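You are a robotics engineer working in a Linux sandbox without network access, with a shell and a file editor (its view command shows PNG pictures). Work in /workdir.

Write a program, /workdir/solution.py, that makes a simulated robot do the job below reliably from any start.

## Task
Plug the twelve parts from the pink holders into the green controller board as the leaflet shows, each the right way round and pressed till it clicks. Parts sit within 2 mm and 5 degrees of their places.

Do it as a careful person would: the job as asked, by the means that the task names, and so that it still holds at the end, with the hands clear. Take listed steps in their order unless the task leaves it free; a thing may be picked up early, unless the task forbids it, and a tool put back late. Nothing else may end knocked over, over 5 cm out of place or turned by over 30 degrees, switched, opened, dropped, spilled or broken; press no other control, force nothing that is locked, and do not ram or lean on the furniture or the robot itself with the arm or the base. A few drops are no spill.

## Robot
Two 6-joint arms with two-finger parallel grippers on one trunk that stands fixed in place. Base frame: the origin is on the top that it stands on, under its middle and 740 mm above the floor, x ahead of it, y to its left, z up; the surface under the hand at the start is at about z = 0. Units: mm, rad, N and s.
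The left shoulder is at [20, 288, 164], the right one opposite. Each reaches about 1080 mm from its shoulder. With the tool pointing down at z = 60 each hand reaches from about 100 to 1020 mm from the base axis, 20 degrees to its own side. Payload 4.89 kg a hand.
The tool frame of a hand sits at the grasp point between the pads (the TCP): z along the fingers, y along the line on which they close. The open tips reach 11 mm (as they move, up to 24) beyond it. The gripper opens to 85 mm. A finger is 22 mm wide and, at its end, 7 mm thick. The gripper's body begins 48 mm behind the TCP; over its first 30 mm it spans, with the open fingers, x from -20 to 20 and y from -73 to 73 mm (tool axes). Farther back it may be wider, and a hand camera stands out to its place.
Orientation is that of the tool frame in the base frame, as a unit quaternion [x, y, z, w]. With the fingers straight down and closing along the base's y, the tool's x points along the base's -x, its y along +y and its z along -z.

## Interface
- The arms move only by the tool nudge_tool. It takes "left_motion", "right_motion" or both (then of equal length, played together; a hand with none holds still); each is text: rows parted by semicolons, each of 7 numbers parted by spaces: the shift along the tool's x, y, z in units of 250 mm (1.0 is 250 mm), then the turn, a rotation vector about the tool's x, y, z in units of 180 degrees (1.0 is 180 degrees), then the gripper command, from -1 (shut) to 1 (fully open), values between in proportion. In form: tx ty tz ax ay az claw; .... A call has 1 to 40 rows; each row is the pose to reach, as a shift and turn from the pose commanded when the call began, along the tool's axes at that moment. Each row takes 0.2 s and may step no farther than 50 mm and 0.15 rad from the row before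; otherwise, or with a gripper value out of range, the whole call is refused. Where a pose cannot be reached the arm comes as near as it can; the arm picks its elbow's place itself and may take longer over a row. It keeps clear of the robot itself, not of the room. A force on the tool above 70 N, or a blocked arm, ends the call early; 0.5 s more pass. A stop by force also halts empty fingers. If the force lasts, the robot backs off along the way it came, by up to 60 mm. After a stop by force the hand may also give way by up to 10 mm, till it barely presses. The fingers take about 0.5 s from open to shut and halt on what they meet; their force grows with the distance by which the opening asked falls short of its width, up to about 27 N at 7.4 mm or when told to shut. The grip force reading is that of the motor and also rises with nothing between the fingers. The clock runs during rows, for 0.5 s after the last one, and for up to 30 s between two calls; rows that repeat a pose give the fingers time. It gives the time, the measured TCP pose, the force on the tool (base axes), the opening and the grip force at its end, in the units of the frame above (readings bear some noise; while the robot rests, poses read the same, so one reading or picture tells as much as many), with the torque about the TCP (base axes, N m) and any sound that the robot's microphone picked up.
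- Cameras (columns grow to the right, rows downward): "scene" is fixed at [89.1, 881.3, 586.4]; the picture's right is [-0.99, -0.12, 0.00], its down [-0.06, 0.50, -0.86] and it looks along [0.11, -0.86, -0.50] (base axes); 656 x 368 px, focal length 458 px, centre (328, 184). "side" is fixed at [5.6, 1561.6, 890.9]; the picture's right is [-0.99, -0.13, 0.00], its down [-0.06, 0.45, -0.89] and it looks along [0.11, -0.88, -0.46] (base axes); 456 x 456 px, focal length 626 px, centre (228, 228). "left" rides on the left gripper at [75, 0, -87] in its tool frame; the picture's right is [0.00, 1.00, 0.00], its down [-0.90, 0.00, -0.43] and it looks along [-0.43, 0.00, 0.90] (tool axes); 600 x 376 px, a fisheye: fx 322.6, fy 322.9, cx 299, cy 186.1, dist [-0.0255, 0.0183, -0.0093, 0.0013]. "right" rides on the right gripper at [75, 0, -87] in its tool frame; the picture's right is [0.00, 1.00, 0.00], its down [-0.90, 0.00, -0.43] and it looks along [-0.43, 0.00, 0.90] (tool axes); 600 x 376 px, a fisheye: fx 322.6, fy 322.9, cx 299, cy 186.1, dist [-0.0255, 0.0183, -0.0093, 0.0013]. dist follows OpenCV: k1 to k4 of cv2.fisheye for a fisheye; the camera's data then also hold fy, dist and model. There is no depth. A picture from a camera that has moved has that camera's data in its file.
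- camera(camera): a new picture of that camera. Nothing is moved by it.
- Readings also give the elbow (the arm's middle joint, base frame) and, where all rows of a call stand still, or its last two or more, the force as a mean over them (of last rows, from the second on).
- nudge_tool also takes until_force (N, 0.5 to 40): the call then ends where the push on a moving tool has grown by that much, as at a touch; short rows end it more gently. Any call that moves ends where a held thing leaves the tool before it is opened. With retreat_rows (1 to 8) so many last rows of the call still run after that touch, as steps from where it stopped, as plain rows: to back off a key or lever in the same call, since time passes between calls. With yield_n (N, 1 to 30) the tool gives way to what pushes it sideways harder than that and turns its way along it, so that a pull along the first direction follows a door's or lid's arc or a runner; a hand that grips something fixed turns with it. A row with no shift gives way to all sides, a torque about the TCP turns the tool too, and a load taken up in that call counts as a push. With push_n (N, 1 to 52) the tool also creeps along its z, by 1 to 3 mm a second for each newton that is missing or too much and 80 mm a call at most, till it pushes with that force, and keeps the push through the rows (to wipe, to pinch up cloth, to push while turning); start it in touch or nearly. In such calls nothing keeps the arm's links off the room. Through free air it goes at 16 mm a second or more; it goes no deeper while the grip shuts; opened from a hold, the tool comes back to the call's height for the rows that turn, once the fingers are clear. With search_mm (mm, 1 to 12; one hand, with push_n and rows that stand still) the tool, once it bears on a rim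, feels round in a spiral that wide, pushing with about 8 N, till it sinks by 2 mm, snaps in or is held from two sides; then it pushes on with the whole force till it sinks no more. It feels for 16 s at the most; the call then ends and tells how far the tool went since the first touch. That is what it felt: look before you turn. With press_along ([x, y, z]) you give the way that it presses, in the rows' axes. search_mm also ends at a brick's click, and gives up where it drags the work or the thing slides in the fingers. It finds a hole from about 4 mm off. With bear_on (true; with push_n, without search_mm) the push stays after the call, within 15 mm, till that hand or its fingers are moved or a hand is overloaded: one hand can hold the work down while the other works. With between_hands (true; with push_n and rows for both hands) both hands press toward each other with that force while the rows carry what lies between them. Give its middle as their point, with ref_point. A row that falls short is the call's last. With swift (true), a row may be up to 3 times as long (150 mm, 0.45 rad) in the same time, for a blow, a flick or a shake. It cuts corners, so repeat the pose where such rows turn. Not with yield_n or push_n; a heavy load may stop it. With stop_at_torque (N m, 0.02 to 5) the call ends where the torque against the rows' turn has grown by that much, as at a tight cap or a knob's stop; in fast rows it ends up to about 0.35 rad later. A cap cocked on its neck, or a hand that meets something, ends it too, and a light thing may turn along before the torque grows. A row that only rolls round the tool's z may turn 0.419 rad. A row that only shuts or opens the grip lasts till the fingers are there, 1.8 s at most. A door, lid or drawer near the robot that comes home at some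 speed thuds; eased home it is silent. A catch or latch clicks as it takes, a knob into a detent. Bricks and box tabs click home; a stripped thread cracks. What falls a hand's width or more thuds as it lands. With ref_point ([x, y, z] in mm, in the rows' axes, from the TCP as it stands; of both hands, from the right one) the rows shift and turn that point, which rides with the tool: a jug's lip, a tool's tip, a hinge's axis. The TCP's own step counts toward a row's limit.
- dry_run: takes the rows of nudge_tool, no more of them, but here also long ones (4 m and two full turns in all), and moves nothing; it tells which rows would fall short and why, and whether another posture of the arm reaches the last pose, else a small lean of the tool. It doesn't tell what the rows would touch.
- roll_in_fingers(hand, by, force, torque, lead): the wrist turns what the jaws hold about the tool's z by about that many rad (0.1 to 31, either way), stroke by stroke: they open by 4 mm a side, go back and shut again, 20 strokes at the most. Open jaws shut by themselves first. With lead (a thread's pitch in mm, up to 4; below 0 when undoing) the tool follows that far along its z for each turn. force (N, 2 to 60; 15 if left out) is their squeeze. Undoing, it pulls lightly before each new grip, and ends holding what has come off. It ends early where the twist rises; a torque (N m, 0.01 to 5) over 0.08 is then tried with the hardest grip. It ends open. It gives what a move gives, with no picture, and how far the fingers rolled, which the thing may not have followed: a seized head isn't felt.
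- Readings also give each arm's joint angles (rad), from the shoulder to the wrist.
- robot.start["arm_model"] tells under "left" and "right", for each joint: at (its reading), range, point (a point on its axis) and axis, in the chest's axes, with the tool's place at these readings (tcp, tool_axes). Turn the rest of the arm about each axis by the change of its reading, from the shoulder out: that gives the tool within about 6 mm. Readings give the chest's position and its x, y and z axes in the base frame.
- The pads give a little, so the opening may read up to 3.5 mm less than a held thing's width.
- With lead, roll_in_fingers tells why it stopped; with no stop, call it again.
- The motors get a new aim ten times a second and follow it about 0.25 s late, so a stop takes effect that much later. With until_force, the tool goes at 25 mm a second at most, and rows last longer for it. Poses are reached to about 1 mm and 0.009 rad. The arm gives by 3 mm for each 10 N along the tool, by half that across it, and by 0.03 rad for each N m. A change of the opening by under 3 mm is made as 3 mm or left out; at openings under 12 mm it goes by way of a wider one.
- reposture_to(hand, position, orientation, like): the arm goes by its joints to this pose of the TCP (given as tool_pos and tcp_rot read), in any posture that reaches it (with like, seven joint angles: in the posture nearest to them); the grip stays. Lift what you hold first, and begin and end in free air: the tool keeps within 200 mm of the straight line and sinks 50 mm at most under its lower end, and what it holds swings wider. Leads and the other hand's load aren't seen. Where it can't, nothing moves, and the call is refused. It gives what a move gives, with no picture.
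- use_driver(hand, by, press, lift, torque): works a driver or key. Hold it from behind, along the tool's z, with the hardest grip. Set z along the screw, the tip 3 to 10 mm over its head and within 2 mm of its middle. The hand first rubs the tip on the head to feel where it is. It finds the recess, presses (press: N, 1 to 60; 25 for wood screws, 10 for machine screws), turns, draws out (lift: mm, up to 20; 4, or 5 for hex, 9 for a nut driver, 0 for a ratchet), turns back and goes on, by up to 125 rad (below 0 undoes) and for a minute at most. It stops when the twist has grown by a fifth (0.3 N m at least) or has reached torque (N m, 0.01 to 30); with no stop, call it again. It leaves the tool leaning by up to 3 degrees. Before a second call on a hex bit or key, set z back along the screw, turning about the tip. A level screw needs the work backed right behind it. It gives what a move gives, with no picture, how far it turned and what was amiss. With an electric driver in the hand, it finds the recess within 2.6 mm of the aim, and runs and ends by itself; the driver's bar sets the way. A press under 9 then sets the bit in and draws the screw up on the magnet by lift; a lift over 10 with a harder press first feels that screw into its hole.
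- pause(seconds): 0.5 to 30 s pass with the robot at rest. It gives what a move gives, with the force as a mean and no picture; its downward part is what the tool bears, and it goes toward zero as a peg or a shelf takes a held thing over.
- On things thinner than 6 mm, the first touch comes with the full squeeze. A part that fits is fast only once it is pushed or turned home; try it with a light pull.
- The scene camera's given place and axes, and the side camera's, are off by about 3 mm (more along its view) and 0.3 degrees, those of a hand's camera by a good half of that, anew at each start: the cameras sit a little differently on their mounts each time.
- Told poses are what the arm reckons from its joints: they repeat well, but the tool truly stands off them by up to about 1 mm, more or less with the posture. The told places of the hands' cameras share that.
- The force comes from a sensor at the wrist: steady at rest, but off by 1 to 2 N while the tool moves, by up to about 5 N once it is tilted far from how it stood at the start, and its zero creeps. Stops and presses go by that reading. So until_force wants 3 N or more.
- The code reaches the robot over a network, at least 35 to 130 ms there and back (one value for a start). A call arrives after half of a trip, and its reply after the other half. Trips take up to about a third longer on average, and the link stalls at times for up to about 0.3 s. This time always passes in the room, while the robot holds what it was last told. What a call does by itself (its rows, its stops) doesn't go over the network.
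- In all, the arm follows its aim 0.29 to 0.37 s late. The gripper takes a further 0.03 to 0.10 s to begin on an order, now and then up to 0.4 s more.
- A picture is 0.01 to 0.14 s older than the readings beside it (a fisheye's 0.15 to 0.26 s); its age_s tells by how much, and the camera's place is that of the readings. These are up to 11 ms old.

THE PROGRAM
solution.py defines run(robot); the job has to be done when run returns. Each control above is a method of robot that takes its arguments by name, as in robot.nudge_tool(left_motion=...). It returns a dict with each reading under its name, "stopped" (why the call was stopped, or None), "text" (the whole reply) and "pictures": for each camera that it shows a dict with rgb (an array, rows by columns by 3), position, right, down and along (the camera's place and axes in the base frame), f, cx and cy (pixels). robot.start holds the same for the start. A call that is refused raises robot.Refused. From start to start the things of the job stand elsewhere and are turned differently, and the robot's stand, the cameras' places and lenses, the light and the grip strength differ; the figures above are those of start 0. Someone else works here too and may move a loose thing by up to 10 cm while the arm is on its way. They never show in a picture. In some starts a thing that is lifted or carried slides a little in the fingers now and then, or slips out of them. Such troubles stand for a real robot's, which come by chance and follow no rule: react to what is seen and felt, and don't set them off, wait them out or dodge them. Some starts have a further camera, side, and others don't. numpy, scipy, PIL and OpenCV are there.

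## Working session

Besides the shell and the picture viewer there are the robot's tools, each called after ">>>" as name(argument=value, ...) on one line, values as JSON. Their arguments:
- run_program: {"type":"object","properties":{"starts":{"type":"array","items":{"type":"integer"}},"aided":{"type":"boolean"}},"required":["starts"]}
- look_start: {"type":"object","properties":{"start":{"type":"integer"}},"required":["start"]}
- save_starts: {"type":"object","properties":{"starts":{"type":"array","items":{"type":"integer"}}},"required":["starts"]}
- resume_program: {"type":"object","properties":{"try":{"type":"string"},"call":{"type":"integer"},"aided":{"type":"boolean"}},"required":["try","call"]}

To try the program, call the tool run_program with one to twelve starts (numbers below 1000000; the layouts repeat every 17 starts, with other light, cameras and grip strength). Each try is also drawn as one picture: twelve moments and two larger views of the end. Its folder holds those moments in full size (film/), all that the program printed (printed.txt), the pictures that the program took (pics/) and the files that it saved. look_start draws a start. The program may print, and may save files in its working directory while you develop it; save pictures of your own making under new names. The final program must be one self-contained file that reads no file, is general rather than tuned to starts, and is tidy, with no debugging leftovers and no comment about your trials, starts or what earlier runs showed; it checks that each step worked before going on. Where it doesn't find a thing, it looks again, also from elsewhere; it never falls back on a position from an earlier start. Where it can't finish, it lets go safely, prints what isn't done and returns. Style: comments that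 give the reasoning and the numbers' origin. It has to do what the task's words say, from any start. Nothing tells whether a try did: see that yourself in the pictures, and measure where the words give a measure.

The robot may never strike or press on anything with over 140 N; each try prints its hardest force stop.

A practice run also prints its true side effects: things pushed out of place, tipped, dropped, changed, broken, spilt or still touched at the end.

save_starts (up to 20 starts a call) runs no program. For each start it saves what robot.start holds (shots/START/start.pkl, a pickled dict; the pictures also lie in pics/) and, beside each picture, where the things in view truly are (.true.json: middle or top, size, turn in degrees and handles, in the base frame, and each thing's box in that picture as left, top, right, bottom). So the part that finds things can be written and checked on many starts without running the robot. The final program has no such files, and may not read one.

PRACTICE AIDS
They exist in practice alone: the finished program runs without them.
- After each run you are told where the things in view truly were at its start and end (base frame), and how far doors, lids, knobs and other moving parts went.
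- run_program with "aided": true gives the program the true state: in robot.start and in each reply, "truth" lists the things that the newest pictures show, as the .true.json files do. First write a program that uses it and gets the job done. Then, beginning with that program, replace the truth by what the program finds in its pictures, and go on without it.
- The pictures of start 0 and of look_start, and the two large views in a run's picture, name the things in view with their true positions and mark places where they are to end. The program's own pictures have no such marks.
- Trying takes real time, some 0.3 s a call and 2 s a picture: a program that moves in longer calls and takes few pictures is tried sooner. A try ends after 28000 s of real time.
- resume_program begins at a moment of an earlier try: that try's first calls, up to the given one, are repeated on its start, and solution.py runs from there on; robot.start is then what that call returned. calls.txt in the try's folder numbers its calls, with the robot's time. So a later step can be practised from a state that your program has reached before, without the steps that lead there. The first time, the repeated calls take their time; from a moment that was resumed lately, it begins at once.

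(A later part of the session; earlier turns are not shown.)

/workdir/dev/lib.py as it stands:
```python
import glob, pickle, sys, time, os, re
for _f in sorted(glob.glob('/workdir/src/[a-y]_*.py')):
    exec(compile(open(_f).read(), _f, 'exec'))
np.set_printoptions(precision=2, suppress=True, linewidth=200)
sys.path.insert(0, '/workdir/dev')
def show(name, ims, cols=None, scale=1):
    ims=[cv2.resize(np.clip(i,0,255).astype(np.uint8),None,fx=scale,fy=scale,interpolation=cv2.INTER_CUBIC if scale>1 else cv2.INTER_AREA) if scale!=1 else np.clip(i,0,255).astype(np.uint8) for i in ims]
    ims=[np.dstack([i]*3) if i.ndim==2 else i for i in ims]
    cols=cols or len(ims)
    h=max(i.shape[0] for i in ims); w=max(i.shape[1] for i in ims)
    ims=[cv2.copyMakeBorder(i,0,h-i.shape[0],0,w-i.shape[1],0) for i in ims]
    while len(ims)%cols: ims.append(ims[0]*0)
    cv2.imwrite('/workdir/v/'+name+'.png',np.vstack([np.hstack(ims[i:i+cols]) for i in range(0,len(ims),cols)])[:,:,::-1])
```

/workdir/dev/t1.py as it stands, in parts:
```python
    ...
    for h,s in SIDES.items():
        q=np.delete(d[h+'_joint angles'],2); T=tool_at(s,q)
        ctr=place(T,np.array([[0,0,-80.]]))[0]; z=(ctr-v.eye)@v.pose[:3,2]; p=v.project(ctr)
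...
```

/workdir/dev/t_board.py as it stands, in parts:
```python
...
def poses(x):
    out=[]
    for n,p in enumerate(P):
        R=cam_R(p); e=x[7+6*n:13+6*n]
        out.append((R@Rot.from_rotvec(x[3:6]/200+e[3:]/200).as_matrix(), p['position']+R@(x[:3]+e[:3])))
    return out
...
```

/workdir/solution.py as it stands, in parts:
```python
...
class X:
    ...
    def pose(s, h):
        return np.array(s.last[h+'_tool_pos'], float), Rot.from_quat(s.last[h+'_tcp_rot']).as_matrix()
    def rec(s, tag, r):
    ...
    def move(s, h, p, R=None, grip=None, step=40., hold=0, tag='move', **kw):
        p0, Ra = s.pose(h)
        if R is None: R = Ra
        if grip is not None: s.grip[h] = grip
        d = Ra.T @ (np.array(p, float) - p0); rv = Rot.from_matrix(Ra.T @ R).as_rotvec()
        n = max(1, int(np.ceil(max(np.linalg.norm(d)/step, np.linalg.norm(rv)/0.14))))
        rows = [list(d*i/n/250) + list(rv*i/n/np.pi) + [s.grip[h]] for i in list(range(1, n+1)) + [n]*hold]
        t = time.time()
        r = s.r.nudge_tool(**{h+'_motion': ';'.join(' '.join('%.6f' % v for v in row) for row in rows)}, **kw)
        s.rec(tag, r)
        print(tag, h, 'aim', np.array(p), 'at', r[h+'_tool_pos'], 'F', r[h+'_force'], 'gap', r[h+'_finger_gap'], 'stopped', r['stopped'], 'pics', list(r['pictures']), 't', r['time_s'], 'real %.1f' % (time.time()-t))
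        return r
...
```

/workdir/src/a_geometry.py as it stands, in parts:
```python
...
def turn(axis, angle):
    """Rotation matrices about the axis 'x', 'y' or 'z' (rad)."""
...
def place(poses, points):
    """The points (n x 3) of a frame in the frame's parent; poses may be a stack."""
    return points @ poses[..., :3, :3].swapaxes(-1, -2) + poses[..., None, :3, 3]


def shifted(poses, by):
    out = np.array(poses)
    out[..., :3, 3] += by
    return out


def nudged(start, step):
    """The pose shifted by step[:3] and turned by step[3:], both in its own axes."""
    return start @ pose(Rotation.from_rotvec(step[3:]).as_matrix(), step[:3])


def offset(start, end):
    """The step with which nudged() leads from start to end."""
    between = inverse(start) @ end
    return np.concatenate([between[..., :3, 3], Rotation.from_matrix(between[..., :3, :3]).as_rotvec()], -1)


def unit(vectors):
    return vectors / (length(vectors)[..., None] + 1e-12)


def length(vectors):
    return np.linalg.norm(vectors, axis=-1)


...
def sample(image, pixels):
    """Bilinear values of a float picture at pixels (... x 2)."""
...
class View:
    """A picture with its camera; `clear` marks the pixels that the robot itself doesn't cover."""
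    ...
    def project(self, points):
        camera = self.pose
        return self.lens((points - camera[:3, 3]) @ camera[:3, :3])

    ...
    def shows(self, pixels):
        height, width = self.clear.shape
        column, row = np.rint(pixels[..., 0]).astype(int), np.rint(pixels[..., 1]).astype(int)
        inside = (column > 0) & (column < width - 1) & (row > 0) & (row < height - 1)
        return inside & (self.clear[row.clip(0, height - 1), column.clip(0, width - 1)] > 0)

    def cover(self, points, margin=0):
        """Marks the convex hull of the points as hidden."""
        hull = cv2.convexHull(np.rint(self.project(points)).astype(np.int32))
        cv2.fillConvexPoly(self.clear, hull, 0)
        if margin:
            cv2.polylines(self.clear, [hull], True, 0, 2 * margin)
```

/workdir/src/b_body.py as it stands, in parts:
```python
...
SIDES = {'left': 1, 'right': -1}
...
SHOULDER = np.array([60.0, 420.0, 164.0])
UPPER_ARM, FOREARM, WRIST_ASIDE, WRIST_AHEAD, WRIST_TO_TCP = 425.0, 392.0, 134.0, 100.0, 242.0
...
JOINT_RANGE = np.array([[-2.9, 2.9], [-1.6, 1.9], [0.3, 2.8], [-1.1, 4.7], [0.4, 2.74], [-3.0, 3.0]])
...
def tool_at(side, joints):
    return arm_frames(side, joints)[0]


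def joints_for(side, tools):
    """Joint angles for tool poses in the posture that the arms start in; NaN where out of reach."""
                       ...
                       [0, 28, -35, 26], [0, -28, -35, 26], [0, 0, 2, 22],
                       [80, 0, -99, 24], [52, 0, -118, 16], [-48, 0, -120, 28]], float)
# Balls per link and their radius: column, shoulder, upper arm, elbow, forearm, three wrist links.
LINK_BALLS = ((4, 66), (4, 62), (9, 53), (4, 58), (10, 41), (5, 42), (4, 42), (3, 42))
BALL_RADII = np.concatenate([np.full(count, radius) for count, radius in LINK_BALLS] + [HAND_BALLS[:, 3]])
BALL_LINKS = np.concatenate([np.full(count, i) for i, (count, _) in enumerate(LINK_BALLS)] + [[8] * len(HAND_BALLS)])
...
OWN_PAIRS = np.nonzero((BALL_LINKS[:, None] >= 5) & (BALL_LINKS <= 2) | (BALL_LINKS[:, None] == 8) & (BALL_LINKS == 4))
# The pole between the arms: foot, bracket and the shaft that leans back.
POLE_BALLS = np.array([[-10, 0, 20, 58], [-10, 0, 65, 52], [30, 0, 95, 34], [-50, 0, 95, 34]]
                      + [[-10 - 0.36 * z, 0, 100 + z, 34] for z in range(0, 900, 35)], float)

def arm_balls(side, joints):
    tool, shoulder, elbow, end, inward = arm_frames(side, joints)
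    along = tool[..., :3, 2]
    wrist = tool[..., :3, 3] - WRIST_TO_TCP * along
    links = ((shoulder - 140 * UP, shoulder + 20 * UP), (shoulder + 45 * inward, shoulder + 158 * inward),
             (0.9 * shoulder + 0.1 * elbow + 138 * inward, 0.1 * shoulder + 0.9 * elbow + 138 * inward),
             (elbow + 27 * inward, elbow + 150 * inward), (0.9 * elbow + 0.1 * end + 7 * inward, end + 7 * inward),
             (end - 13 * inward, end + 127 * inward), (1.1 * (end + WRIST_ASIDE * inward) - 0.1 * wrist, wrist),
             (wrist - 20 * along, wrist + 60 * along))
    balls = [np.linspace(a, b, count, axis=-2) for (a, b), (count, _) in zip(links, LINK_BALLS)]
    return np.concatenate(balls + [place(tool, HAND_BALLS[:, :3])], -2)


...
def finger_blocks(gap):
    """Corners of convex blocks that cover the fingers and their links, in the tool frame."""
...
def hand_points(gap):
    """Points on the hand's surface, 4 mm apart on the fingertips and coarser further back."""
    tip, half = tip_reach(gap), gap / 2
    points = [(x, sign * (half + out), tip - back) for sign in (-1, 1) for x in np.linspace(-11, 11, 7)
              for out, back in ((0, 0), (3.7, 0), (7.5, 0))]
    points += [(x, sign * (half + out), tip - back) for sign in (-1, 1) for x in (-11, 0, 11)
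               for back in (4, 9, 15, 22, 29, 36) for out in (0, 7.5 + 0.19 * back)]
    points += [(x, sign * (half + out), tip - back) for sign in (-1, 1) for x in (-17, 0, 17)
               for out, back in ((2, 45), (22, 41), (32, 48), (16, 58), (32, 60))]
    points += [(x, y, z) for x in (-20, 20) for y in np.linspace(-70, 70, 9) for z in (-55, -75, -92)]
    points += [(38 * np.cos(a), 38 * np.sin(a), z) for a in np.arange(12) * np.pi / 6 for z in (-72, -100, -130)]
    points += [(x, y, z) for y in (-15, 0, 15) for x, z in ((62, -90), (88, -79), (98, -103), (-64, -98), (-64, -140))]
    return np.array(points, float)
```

View /workdir/v/a.png

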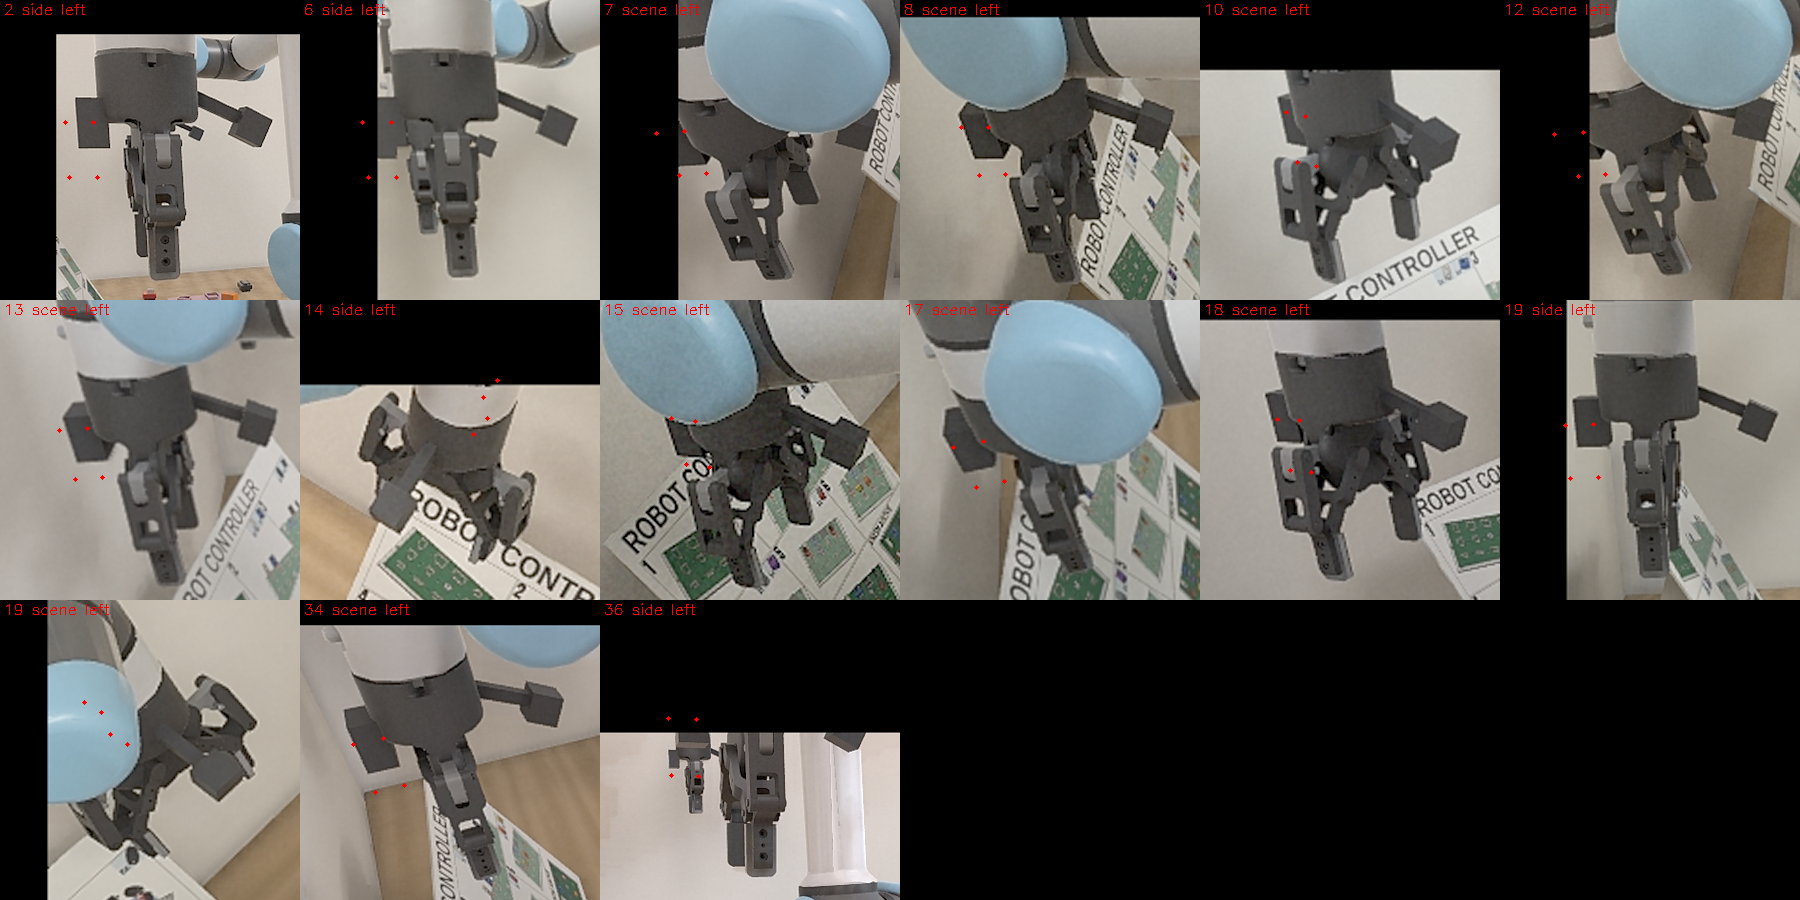

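```bash
cd /workdir; python - <<'EOF'
s=open('src/b_body.py').read()
s=s.replace("[80, 0, -99, 24], [52, 0, -118, 16], [-48, 0, -120, 28]]","[80, 0, -98, 22], [52, 0, -112, 16], [-38, 0, -99, 30]]")
s=s.replace("""POLE_BALLS = np.array([[-10, 0, 20, 58], [-10, 0, 65, 52], [30, 0, 95, 34], [-50, 0, 95, 34]]
                      + [[-10 - 0.36 * z, 0, 100 + z, 34] for z in range(0, 900, 35)], float)""",
"""POLE_BALLS = np.array([[-10, 0, 20, 56], [-10, 0, 60, 52]] + [[x, 0, 100, 36] for x in (-80, -40, 0, 25, 45)]
                      + [[-10 - 0.24 * z, 0, 100 + z, 28] for z in range(0, 900, 30)], float)""")
s=s.replace("((62, -90), (88, -79), (98, -103), (-64, -98), (-64, -140))","((62, -92), (87, -80), (98, -103), (-54, -79), (-54, -120))")
s=s.replace("LINK_BALLS = ((4, 66),","LINK_BALLS = ((5, 68),").replace("shoulder - 140 * UP","shoulder - 155 * UP")
open('src/b_body.py','w').write(s)
EOF
cat > src/c_motion.py <<'EOF'


# ---------------------------------------------------------------- keeping clear, and moving

class Trouble(Exception):
    """A step didn't work out; the caller looks again and tries anew."""


class Grid:
    """Square cells over the part of the bench that the arms can reach; rows run along x."""
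    LOW, HIGH = np.array([-150.0, -1200.0]), np.array([950.0, 1000.0])

    def __init__(self, cell):
        self.cell = cell
        self.shape = tuple(((self.HIGH - self.LOW) / cell).astype(int))

    def index(self, points):
        cells = np.rint((points[..., :2] - self.LOW) / self.cell).astype(int)
        return cells[..., 0].clip(0, self.shape[0] - 1), cells[..., 1].clip(0, self.shape[1] - 1)

    def points(self, height=0.0):
        x, y = np.indices(self.shape) * self.cell + self.LOW[:, None, None]
        return np.stack([x, y, np.full(self.shape, height)], -1)

    def fill(self, image, points, value):
        """Paints the convex hull of the points."""
        corners = np.rint((points[:, 1::-1] - self.LOW[::-1]) / self.cell * 16).astype(np.int32)
        cv2.fillConvexPoly(image, cv2.convexHull(corners), float(value), shift=4)
        return image


def disc(radius):
    return cv2.getStructuringElement(cv2.MORPH_ELLIPSE, (2 * int(radius) + 1,) * 2)


FINE, COARSE = Grid(1.0), Grid(10.0)
LEAFLET_HEIGHT = 275.0


class Room:
    """What the arms must keep off: two walls, tall things on the bench, and low things under the fingers."""

    def __init__(self, back_wall, right_wall, tall):
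        self.back_wall, self.right_wall = back_wall, right_wall
        levels = np.arange(50) * COARSE.cell
        self.distance = ndimage.distance_transform_edt(levels >= tall[..., None]) * COARSE.cell - COARSE.cell / 2
        self.near = self.far = np.full(FINE.shape, 60.0, np.float32)

    def set_heights(self, heights):
        """`near` is for the fingers at work, `far` for their way through the air."""
        self.near = cv2.dilate(heights, disc(1))
        self.far = cv2.dilate(heights, np.ones((25, 25), np.uint8)) + 12

    def clearance(self, balls):
        cells = (balls - np.r_[Grid.LOW, 0]) / COARSE.cell
        things = ndimage.map_coordinates(self.distance, np.moveaxis(cells, -1, 0), order=1, mode='nearest')
        walls = np.minimum(self.back_wall - balls[..., 0], balls[..., 1] - self.right_wall)
        arm = np.minimum(np.minimum(things, walls) - 15, np.where(BALL_LINKS < 8, balls[..., 2] - 50, np.inf))
        # The column can't move, and the fingers are checked by their own points.
        return (arm - BALL_RADII + np.where(BALL_LINKS == 8, 10, 0))[..., BALL_LINKS > 0].min(-1)


def ball_gap(balls, radii, others, other_radii):
    squares = (balls ** 2).sum(-1)[..., None] + (others ** 2).sum(-1) - 2 * balls @ others.T
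    return (np.sqrt(squares.clip(0)) - radii[:, None] - other_radii).min((-1, -2))


ROW_SHIFT, ROW_TURN = 42.0, 0.135      # a little under the 50 mm and 0.15 rad that a row may take
SELF_MARGIN = 12.0


class Arm:
    def __init__(self, cell, name):
        self.cell, self.name, self.side = cell, name, SIDES[name]
        self.opening = 85.0                # as commanded
        self.load = np.zeros((0, 3))       # points of what it holds, in the tool frame
        self.mount = np.zeros(6)           # how far its camera sits off the told pose

    def reading(self, key):
        return np.array(self.cell.readings[f'{self.name}_{key}'], float)

    @property
    def other(self):
        return next(arm for arm in self.cell.arms if arm is not self)

    @property
    def tool(self):
        return pose(Rotation.from_quat(self.reading('tcp_rot')).as_matrix(), self.reading('tool_pos'))

    @property
    def joints(self):
        return np.delete(self.reading('joint angles'), 2)      # the third reading is a joint that this arm lacks

    @property
    def gap(self):
        return float(self.reading('finger_gap'))

    def own_clearance(self, joints):
        """Room to spare (below 0: none) towards the joints' ends, the room, the pole and the arm itself."""
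        valid = np.isfinite(joints).all(-1) & (joints > JOINT_RANGE[:, 0]).all(-1) & (joints < JOINT_RANGE[:, 1]).all(-1)
        out = np.full(valid.shape, -1000.0)
        if valid.any():
            balls = arm_balls(self.side, joints[valid])
            a, b = OWN_PAIRS
            own = (length(balls[:, a] - balls[:, b]) - BALL_RADII[a] - BALL_RADII[b]).min(-1)
            pole = ball_gap(balls, BALL_RADII, POLE_BALLS[:, :3], POLE_BALLS[:, 3])
            # With the wrist over the column the first joint would have to jump.
            wrist = length(balls[:, BALL_LINKS == 6][:, -1, :2] - SHOULDER[:2] * (1, self.side)) - WRIST_ASIDE - 25
            out[valid] = np.min([own, pole - SELF_MARGIN, wrist, self.cell.room.clearance(balls)], 0)
        return out

    def clearance_to_other(self, joints, other_joints=None):
        others = arm_balls(-self.side, self.other.joints if other_joints is None else other_joints)
        return ball_gap(arm_balls(self.side, joints), BALL_RADII, others, BALL_RADII) - SELF_MARGIN

    def air_clearance(self, joints):
        """Room to spare for a way through the air, with the fingers and their load well over the bench."""
        points = place(tool_at(self.side, joints), np.r_[hand_points(self.gap), self.load])
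        over = (points[..., 2] - self.cell.room.far[FINE.index(points)]).min(-1)
        return np.min([over, self.own_clearance(joints), self.clearance_to_other(joints)], 0)

    def route(self, goal):
        """Joint waypoints to the goal: straight if that is free, else by way of one or two drawn at random."""
        start = self.joints
        ends = np.minimum(self.air_clearance(np.array([start, goal])), 0) - 1

        def between(a, b):
            return np.linspace(a, b, int(np.abs(b - a).max() / 0.035) + 2)

        def free(a, b):
            # Near an end that is itself tight, the way may be as tight as that end.
            way = between(a, b)
            floor = np.minimum(ends[0] + 40 * length(way - start), ends[1] + 40 * length(way - goal)).clip(max=0)
            return all((self.air_clearance(way[part]) >= floor[part]).all()
                       for part in (slice(2, None, 5), slice(None)) if len(way[part]))

        if free(start, goal):
            return [goal]
        raised = [[q for q in joints_for(self.side, shifted(np.array([tool_at(self.side, end)] * 4),
                                                            np.outer((30, 70, 140, 240), UP)))
                   if np.isfinite(q).all()] for end in (start, goal)]
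        for a, b in zip(*raised):
            if free(start, a) and free(a, b) and free(b, goal):
                return [a, b, goal]
        random = self.cell.random
        from_start, from_goal = [[start]], [[goal]]
        for spread in (0.15, 0.3, 0.45, 0.6, 0.8):
            vias = np.linspace(start, goal, 150) + random.normal(0, spread, (150, 6)) * (1, 0.7, 0.7, 1, 0.5, 0.7)
            vias = vias[self.air_clearance(vias) > 5]
            vias = vias[np.argsort(length(vias - start) + length(vias - goal))][:40]
            for via in raised[0] + raised[1] + list(vias):
                joined = []
                for tree in (from_start, from_goal):
                    nearest = sorted(tree, key=lambda way: length(way[-1] - via) + 0.3 * len(way))[:3]
                    way = next((way + [via] for way in nearest if free(way[-1], via)), None)
                    if way:
                        tree.append(way)
                        joined.append(way)
                if len(joined) == 2:
                    return joined[0][1:] + joined[1][-2::-1]
            raised = [[], []]
        raise Trouble(f'no free way for the {self.name} arm')

    def play(self, tools, **options):
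        """One call that runs through the tool poses."""
        steps = offset(self.tool, np.array(tools)) / (250, 250, 250, np.pi, np.pi, np.pi)
        claw = np.clip(self.opening / 42.5 - 1, -1, 1)
        rows = '; '.join(' '.join(f'{value:.6f}' for value in (*step, claw)) for step in steps)
        return self.cell.act(self.cell.robot.nudge_tool, **{self.name + '_motion': rows}, **options)

    def check_arrival(self, goal, reply):
        miss = offset(goal, self.tool)
        if reply['stopped'] or length(miss[:3]) > 4 or length(miss[3:]) > 0.04:
            raise Trouble(f"the {self.name} hand stopped {length(miss[:3]):.0f} mm short ({reply['stopped']})")

    def go_joints(self, goal):
        """Moves through the air, evenly in the joints, and comes to rest."""
        corners = [self.joints] + self.route(goal)
        dense = np.concatenate([np.linspace(a, b, 200) for a, b in zip(corners, corners[1:])])
        tools = tool_at(self.side, dense)
        steps = offset(tools[:-1], tools[1:])
        effort = np.max([length(steps[:, :3]) / ROW_SHIFT, length(steps[:, 3:]) / ROW_TURN,
                         np.abs(np.diff(dense, axis=0)).max(1) / 0.2], 0)
        spent = np.r_[0, np.cumsum(effort)]
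        # Each corner is a row of its own, and is held for one more so that the lagging arm doesn't cut it.
        marks = spent[::200].tolist() + [spent[-1]]
        stops = np.concatenate([np.r_[np.linspace(a, b, int(b - a) + 2)[1:], b] for a, b in zip(marks, marks[1:])])
        rows = tool_at(self.side, np.stack([np.interp(stops, spent, angles) for angles in dense.T], -1))
        for chunk in np.array_split(rows, -(-len(rows) // 20)):      # short calls turn by less than half a turn
            self.check_arrival(chunk[-1], self.play(chunk))

    def go(self, tool):
        goal = joints_for(self.side, tool)
        if not np.isfinite(goal).all():
            raise Trouble(f'out of reach for the {self.name} arm')
        self.go_joints(goal)

    def slide(self, goal, step=20.0, **options):
        """Moves the tool along a straight line."""
        way = offset(self.tool, goal)
        count = int(max(length(way[:3]) / step, length(way[3:]) / 0.08)) + 1
        return self.play([nudged(self.tool, way * min(i / count, 1)) for i in range(1, count + 2)], **options)

    def set_opening(self, opening):
        self.opening = opening
        self.play([self.tool] * 3)

    def look(self):
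        view = View(self.cell.robot.camera(camera=self.name)['pictures'][self.name], self.mount)
        self.cell.mask_robot(view)
        for block in finger_blocks(self.gap):
            view.cover(place(self.tool, block), 5)
        return view


# Out of the way: leaning back with the hand high over the shoulder, or upright and turned so that the
# shoulder's housing leaves the bench beside the column free.
PARKS = np.array([[heading, lift, elbow, lift + elbow, np.pi / 2, 0] for heading, lift, elbow in
                  ((0, -0.45, 1.1), (0.7, -0.1, 0.6), (1.5, 0, 0.5), (-0.7, -0.3, 0.9), (-1.5, 0, 0.5))])


class Cell:
    """The robot with its two arms in its room."""

    def __init__(self, robot):
        self.robot, self.readings = robot, robot.start
        self.random = np.random.default_rng(0)
        self.arms = [Arm(self, name) for name in SIDES]
        # Until the bench has been seen, the walls count as just beyond the arms, and all of the bench beyond
        # the sweep of the shoulders as leaflet.
        balls = np.concatenate([arm_balls(arm.side, arm.joints) for arm in self.arms])
        radii = np.tile(BALL_RADII, 2)
        self.room = Room((balls[:, 0] + radii).max() + 20, (balls[:, 1] - radii).min() - 30,
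                         np.where(COARSE.points()[..., 0] > 320, LEAFLET_HEIGHT, 0))

    def act(self, control, **arguments):
        try:
            self.readings = control(**arguments)
        except self.robot.Refused as refusal:
            raise Trouble(f'refused: {refusal}') from None
        return self.readings

    def mask_robot(self, view):
        balls = [np.c_[arm_balls(arm.side, arm.joints), BALL_RADII + 6] for arm in self.arms]
        balls = np.concatenate([part[(BALL_LINKS < 8) | (length(part[-3, :3] - view.eye) > 40)] for part in balls])
        around = unit(np.array(list(itertools.product((-1, -0.4, 0.4, 1), repeat=3))))
        camera = view.pose
        for *centre, radius in np.r_[balls, POLE_BALLS]:
            if unit(centre - camera[:3, 3]) @ camera[:3, 2] > 0.2 and length(centre - camera[:3, 3]) > 1.5 * radius:
                view.cover(centre + radius * around)

    def parks_for(self, arm, joints):
        """For each pose of the arm (first axis) and each park of the other: whether the two keep clear."""
        return np.stack([(arm.clearance_to_other(joints, park) > 0) & (arm.other.own_clearance(park[None])[0] > 0)
                         for park in PARKS], -1)

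    def make_way(self, arm, joints):
        """Parks the other arm so that this one can take all these joint angles."""
        fits = self.parks_for(arm, joints).all(0)
        other = arm.other
        if any(np.abs(other.joints - park).max() < 0.1 for park in PARKS[fits]):
            return
        if not fits.any():
            raise Trouble('the arms would meet')
        park = PARKS[fits.argmax()]
        try:
            if other.clearance_to_other(park[None])[0] < 0:
                raise Trouble('the park is taken')
            other.go_joints(park)
        except Trouble:
            arm.go_joints(PARKS[0])
            other.go_joints(park)
EOF
cat > dev/build.py <<'EOF'
import glob, sys
# usage: build.py [extra dev file ...]  -> solution.py
parts=[open(f).read() for f in sorted(glob.glob('/workdir/src/[a-z]_*.py')) if len(sys.argv)==1 or not f.split('/')[-1].startswith('z_')]
parts+=[open(f).read() for f in sys.argv[1:]]
open('/workdir/solution.py','w').write(''.join(parts))
EOF
cat > dev/r_log.py <<'EOF'


import pickle, time
class Logged:
    """dev: records every call"""
    def __init__(s, robot):
        s.r=robot; s.start=robot.start; s.Refused=robot.Refused; s.log=[('start',{},dict(robot.start))]; s.tag=''
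    def __getattr__(s, name):
        f=getattr(s.r,name)
        def call(**k):
            r=f(**k); s.log.append((name+':'+s.tag,k,dict(r))); return r
        return call
    def save(s): pickle.dump(s.log,open('log.pkl','wb'))
EOF
cat > dev/r_survey.py <<'EOF'
def run(robot):
    robot=Logged(robot); t0=time.time(); print('wall',t0)
    try:
        cell=Cell(robot)
        for arm in cell.arms:
            T=arm.tool; T[2,3]=max(T[2,3],370); arm.slide(T,40)
        for arm in cell.arms: arm.go_joints(PARKS[0])
        for arm in cell.arms:
            for x,y in ((330,330),(330,110),(130,130),(400,-100)):
                T=pose(turn('y',rad(20))@DOWN,(x,y*arm.side,370))
                q=joints_for(arm.side,T)
                print(arm.name,x,y,arm.own_clearance(q[None]))
                if arm.own_clearance(q[None])[0]<0: continue
                cell.make_way(arm,q[None]); arm.go(T); arm.look()
            arm.go_joints(PARKS[0])
    finally:
        robot.save(); print('real',time.time()-t0,'sim',cell.readings['time_s'])
EOF
python dev/build.py dev/r_log.py dev/r_survey.py
cat > dev/fake.py <<'EOF'
exec(open('/workdir/solution.py').read())
np.set_printoptions(precision=2, suppress=True, linewidth=200)
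class Fake:
    class Refused(Exception): pass
    def __init__(s,S):
        s.start=pickle.load(open(f'/workdir/shots/{S}/start.pkl','rb')); s.r=dict(s.start); s.n=0
    def nudge_tool(s,**k):
        s.r=dict(s.r); s.n+=1
        for h,side in SIDES.items():
            if h+'_motion' in k:
                rows=np.array([r.split() for r in k[h+'_motion'].split(';')],float); assert len(rows)<=40
                T0=pose(Rotation.from_quat(s.r[h+'_tcp_rot']).as_matrix(),s.r[h+'_tool_pos']); Tp=T0
                for r in rows:
                    T=nudged(T0,r[:6]*(250,250,250,np.pi,np.pi,np.pi)); d=offset(Tp,T); assert length(d[:3])<50 and length(d[3:])<.15,d; Tp=T
                s.r[h+'_tool_pos']=T[:3,3]; s.r[h+'_tcp_rot']=Rotation.from_matrix(T[:3,:3]).as_quat(); s.r[h+'_joint angles']=np.insert(joints_for(side,T),2,0)
                s.r[h+'_finger_gap']=(rows[-1,6]+1)*42.5; s.r['time_s']+=len(rows)*.2+.5
        return s.r
    def camera(s,camera): return {'pictures':s.start['pictures']}
if __name__=='__main__':
    import sys,os; os.chdir('/tmp')
    for S in sys.argv[1:]: run(Fake(S))
EOF
python dev/fake.py 0 2 10
```

```text
wall 1798062834.736744
left 330 330 [52.]
left 330 110 [52.]
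left 130 130 [52.]
left 400 -100 [52.]
right 330 330 [52.]
right 330 110 [52.]
right 130 130 [8.29]
right 400 -100 [52.]
real 0.29204368591308594 sim 31.200000000000003
wall 1798062835.0338974
left 330 330 [52.]
left 330 110 [52.]
left 130 130 [52.]
left 400 -100 [-5.2]
right 330 330 [52.]
right 330 110 [52.]
right 130 130 [52.]
right 400 -100 [-5.2]
real 0.24997973442077637 sim 27.0
wall 1798062835.2887993
left 330 330 [52.]
left 330 110 [52.]
left 130 130 [52.]
left 400 -100 [42.84]
right 330 330 [-2.89]
right 330 110 [35.02]
right 130 130 [-65.68]
right 400 -100 [42.84]
real 0.22874164581298828 sim 26.6
```

```bash
cd /workdir; sed -i 's/cell=Cell(robot)/cell=Cell(robot); cell.room.back_wall=max(cell.room.back_wall,660); cell.room.right_wall=min(cell.room.right_wall,-535)/; s/print(arm.name,x,y.*//; s/((330,330),(330,110),(130,130),(400,-100))/((380,330),(380,110),(170,130),(240,330))/' dev/r_survey.py; python dev/build.py dev/r_log.py dev/r_survey.py; python dev/fake.py 0 2 10
```

```text
wall 1798062851.1605642
real 0.2711772918701172 sim 28.4
wall 1798062851.4321976
real 0.2532534599304199 sim 31.2
wall 1798062851.6859448
real 0.2247014045715332 sim 25.900000000000002
```

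>>> run_program(starts=[2,10,14])

```text
start 2: the program ran to its end; ended at 37 s after 22 calls; force stops 0; side effects: none; picture: runs/014_start2/film.png
truly, at the start (base frame, mm): radio card middle [328.0, -335.0, 10.0], turned -91.0 degrees; processor module middle [105.0, -196.0, 8.0], turned 177.0 degrees; display module middle [176.0, -867.0, 10.0], turned 88.0 degrees; buzzer middle [97.0, -783.0, 12.0], turned -173.0 degrees; motor driver middle [177.0, -282.0, 12.0], turned 1.0 degrees; tilt sensor middle [57.0, -272.0, 8.0], turned 92.0 degrees; speed knob middle [190.0, -615.0, 9.0], turned -111.0 degrees; motor driver middle [388.0, -857.0, 12.0], turned 80.0 degrees; terminal block middle [173.0, -495.0, 11.0], turned 61.0 degrees; fuse middle [490.0, -327.0, 13.0], turned -68.0 degrees; relay middle [250.0, -713.0, 24.0], turned 131.0 degrees; terminal block middle [339.0, -635.0, 12.0], turned -100.0 degrees; roller middle [378.0, -20.0, 22.0], turned 0.0 degrees; roller middle [332.0, -20.0, 22.0], turned 0.0 degrees; roller middle [378.0, 40.0, 22.0], turned 0.0 degrees; module holder middle [295.0, -740.0, 8.0], turned -90.0 degrees
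truly, at the end (base frame, mm): radio card middle [328.0, -335.0, 10.0], turned -91.0 degrees; processor module middle [105.0, -196.0, 8.0], turned 177.0 degrees; display module middle [176.0, -867.0, 10.0], turned 88.0 degrees; buzzer middle [97.0, -783.0, 12.0], turned -173.0 degrees; motor driver middle [177.0, -282.0, 12.0], turned 1.0 degrees; tilt sensor middle [57.0, -272.0, 8.0], turned 92.0 degrees; speed knob middle [190.0, -615.0, 9.0], turned -111.0 degrees; motor driver middle [388.0, -857.0, 12.0], turned 80.0 degrees; terminal block middle [173.0, -495.0, 11.0], turned 61.0 degrees; fuse middle [490.0, -327.0, 13.0], turned -68.0 degrees; relay middle [250.0, -713.0, 24.0], turned 131.0 degrees; terminal block middle [339.0, -635.0, 12.0], turned -100.0 degrees
wall 1798062882.9281404
real 46.65108036994934 sim 36.5

start 10: the program ran to its end; ended at 30 s after 20 calls; force stops 0; side effects: none; picture: runs/014_start10/film.png
truly, at the start (base frame, mm): radio card middle [368.0, 169.0, 10.0], turned 75.0 degrees; processor module middle [98.0, 96.0, 8.0], turned 150.0 degrees; display module middle [435.0, -242.0, 10.0], turned -58.0 degrees; buzzer middle [185.0, -119.0, 10.0], turned -91.0 degrees; motor driver middle [230.0, 183.0, 22.0], turned -43.0 degrees; tilt sensor middle [163.0, 20.0, 8.0], turned -149.0 degrees; speed knob middle [145.0, -264.0, 9.0], turned -175.0 degrees; motor driver middle [200.0, -276.0, 12.0], turned -166.0 degrees; terminal block middle [164.0, -52.0, 11.0], turned 13.0 degrees; fuse middle [383.0, 307.0, 13.0], turned 173.0 degrees; relay middle [433.0, -148.0, 14.0], turned 36.0 degrees; terminal block middle [195.0, 41.0, 8.0], turned -101.0 degrees; controller leaflet middle [532.0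, 118.0, 133.0], turned -96.0 degrees; module holder middle [295.0, -240.0, 8.0], turned -90.0 degrees; module holder middle [288.0, 264.0, 8.0], turned -95.0 degrees; roller middle [378.0, 480.0, 22.0], turned 0.0 degrees
truly, at the end (base frame, mm): radio card middle [368.0, 169.0, 10.0], turned 75.0 degrees; processor module middle [98.0, 96.0, 8.0], turned 150.0 degrees; display module middle [435.0, -242.0, 10.0], turned -58.0 degrees; buzzer middle [185.0, -119.0, 10.0], turned -91.0 degrees; motor driver middle [230.0, 183.0, 22.0], turned -43.0 degrees; tilt sensor middle [163.0, 20.0, 8.0], turned -149.0 degrees; speed knob middle [145.0, -264.0, 9.0], turned -175.0 degrees; motor driver middle [200.0, -276.0, 12.0], turned -166.0 degrees; terminal block middle [164.0, -52.0, 11.0], turned 13.0 degrees; fuse middle [383.0, 307.0, 13.0], turned 173.0 degrees; relay middle [433.0, -148.0, 14.0], turned 36.0 degrees; terminal block middle [195.0, 41.0, 8.0], turned -101.0 degrees
wall 1798062883.0502872
real 38.89950442314148 sim 29.8

start 14: the program ran to its end; ended at 34 s after 22 calls; force stops 0; side effects: none; picture: runs/014_start14/film.png
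truly, at the start (base frame, mm): radio card middle [214.0, -68.0, 10.0], turned 0.0 degrees; processor module middle [74.0, 231.0, 8.0], turned 164.0 degrees; display module middle [123.0, -131.0, 10.0], turned 27.0 degrees; buzzer middle [195.0, -284.0, 10.0], turned -117.0 degrees; motor driver middle [335.0, -233.0, 15.0], turned 146.0 degrees; tilt sensor middle [417.0, 72.0, 8.0], turned 37.0 degrees; speed knob middle [241.0, -374.0, 19.0], turned 13.0 degrees; motor driver middle [231.0, -484.0, 12.0], turned 121.0 degrees; terminal block middle [436.0, -17.0, 11.0], turned 174.0 degrees; fuse middle [389.0, 237.0, 13.0], turned -125.0 degrees; relay middle [392.0, -322.0, 14.0], turned -78.0 degrees; terminal block middle [163.0, 48.0, 11.0], turned -1.0 degrees; controller leaflet middle [570.0, -167.0, 133.0], turned -89.0 degrees; module holder middle [295.0, -340.0, 8.0], turned -90.0 degrees; module holder middle [295.0, 160.0, 8.0], turned -90.0 degrees
truly, at the end (base frame, mm): radio card middle [214.0, -68.0, 10.0], turned 0.0 degrees; processor module middle [74.0, 231.0, 8.0], turned 164.0 degrees; display module middle [123.0, -131.0, 10.0], turned 27.0 degrees; buzzer middle [195.0, -284.0, 10.0], turned -117.0 degrees; motor driver middle [335.0, -233.0, 15.0], turned 146.0 degrees; tilt sensor middle [417.0, 72.0, 8.0], turned 37.0 degrees; speed knob middle [241.0, -374.0, 19.0], turned 13.0 degrees; motor driver middle [231.0, -484.0, 12.0], turned 121.0 degrees; terminal block middle [436.0, -17.0, 11.0], turned 174.0 degrees; fuse middle [389.0, 237.0, 13.0], turned -125.0 degrees; relay middle [392.0, -322.0, 14.0], turned -78.0 degrees; terminal block middle [163.0, 48.0, 11.0], turned -1.0 degrees
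wall 1798062881.8385637
real 44.203858852386475 sim 34.0
```

```bash
cd /workdir; cat >> dev/lib.py <<'EOF'
class Replay:
    """stands in for the robot: gives the readings of a log"""
    class Refused(Exception): pass
    def __init__(s,log): s.start=log[0][2]
def load_views(run, mounts=None):
    """(tag, arm, view, truth) for each picture of a logged run"""
    log=pickle.load(open(f'/workdir/runs/{run}/log.pkl','rb')); rob=Replay(log); cell=Cell(rob); out=[]
    for tag,k,r in log:
        if 'left_tool_pos' in r: cell.readings=r
        for name,pic in r.get('pictures',{}).items():
            if name in SIDES:
                arm=next(a for a in cell.arms if a.name==name)
                rob.camera=lambda camera,r=r: r
                v=arm.look(); v.tool=arm.tool; v.gap=arm.gap
            else:
                v=View(pic); cell.mask_robot(v)
            v.tag=tag; v.name=name; v.truth=r.get('truth'); out.append(v)
    return cell,out
def ortho(v,G):
    px=v.project(G); return sample(v.rgb,px), v.shows(px)&((G-v.eye)@v.pose[:3,2]>0)
EOF
cat > dev/t2.py <<'EOF'
exec(open('/workdir/dev/lib.py').read())
ims=[];raw=[]
G=Grid(2.5).points()
for run in sys.argv[1:]:
    cell,V=load_views(run); acc=0;W=0
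    for v in V:
        if v.name not in SIDES: continue
        o,m=ortho(v,G); w=m*(400/length(G-v.eye))**30; acc=acc+o*w[...,None]; W=W+w
        raw.append(v.rgb*(0.5+0.5*v.clear[...,None]))
    ims.append((acc/(W[...,None]+1e-30))[::-1,::-1])
show('a',ims,2); show('b',[r[::-1,::-1] for r in raw[10:20]],4,0.75)
EOF
python dev/t2.py 014_start2 014_start10 014_start14
```

```text
(no output)
```

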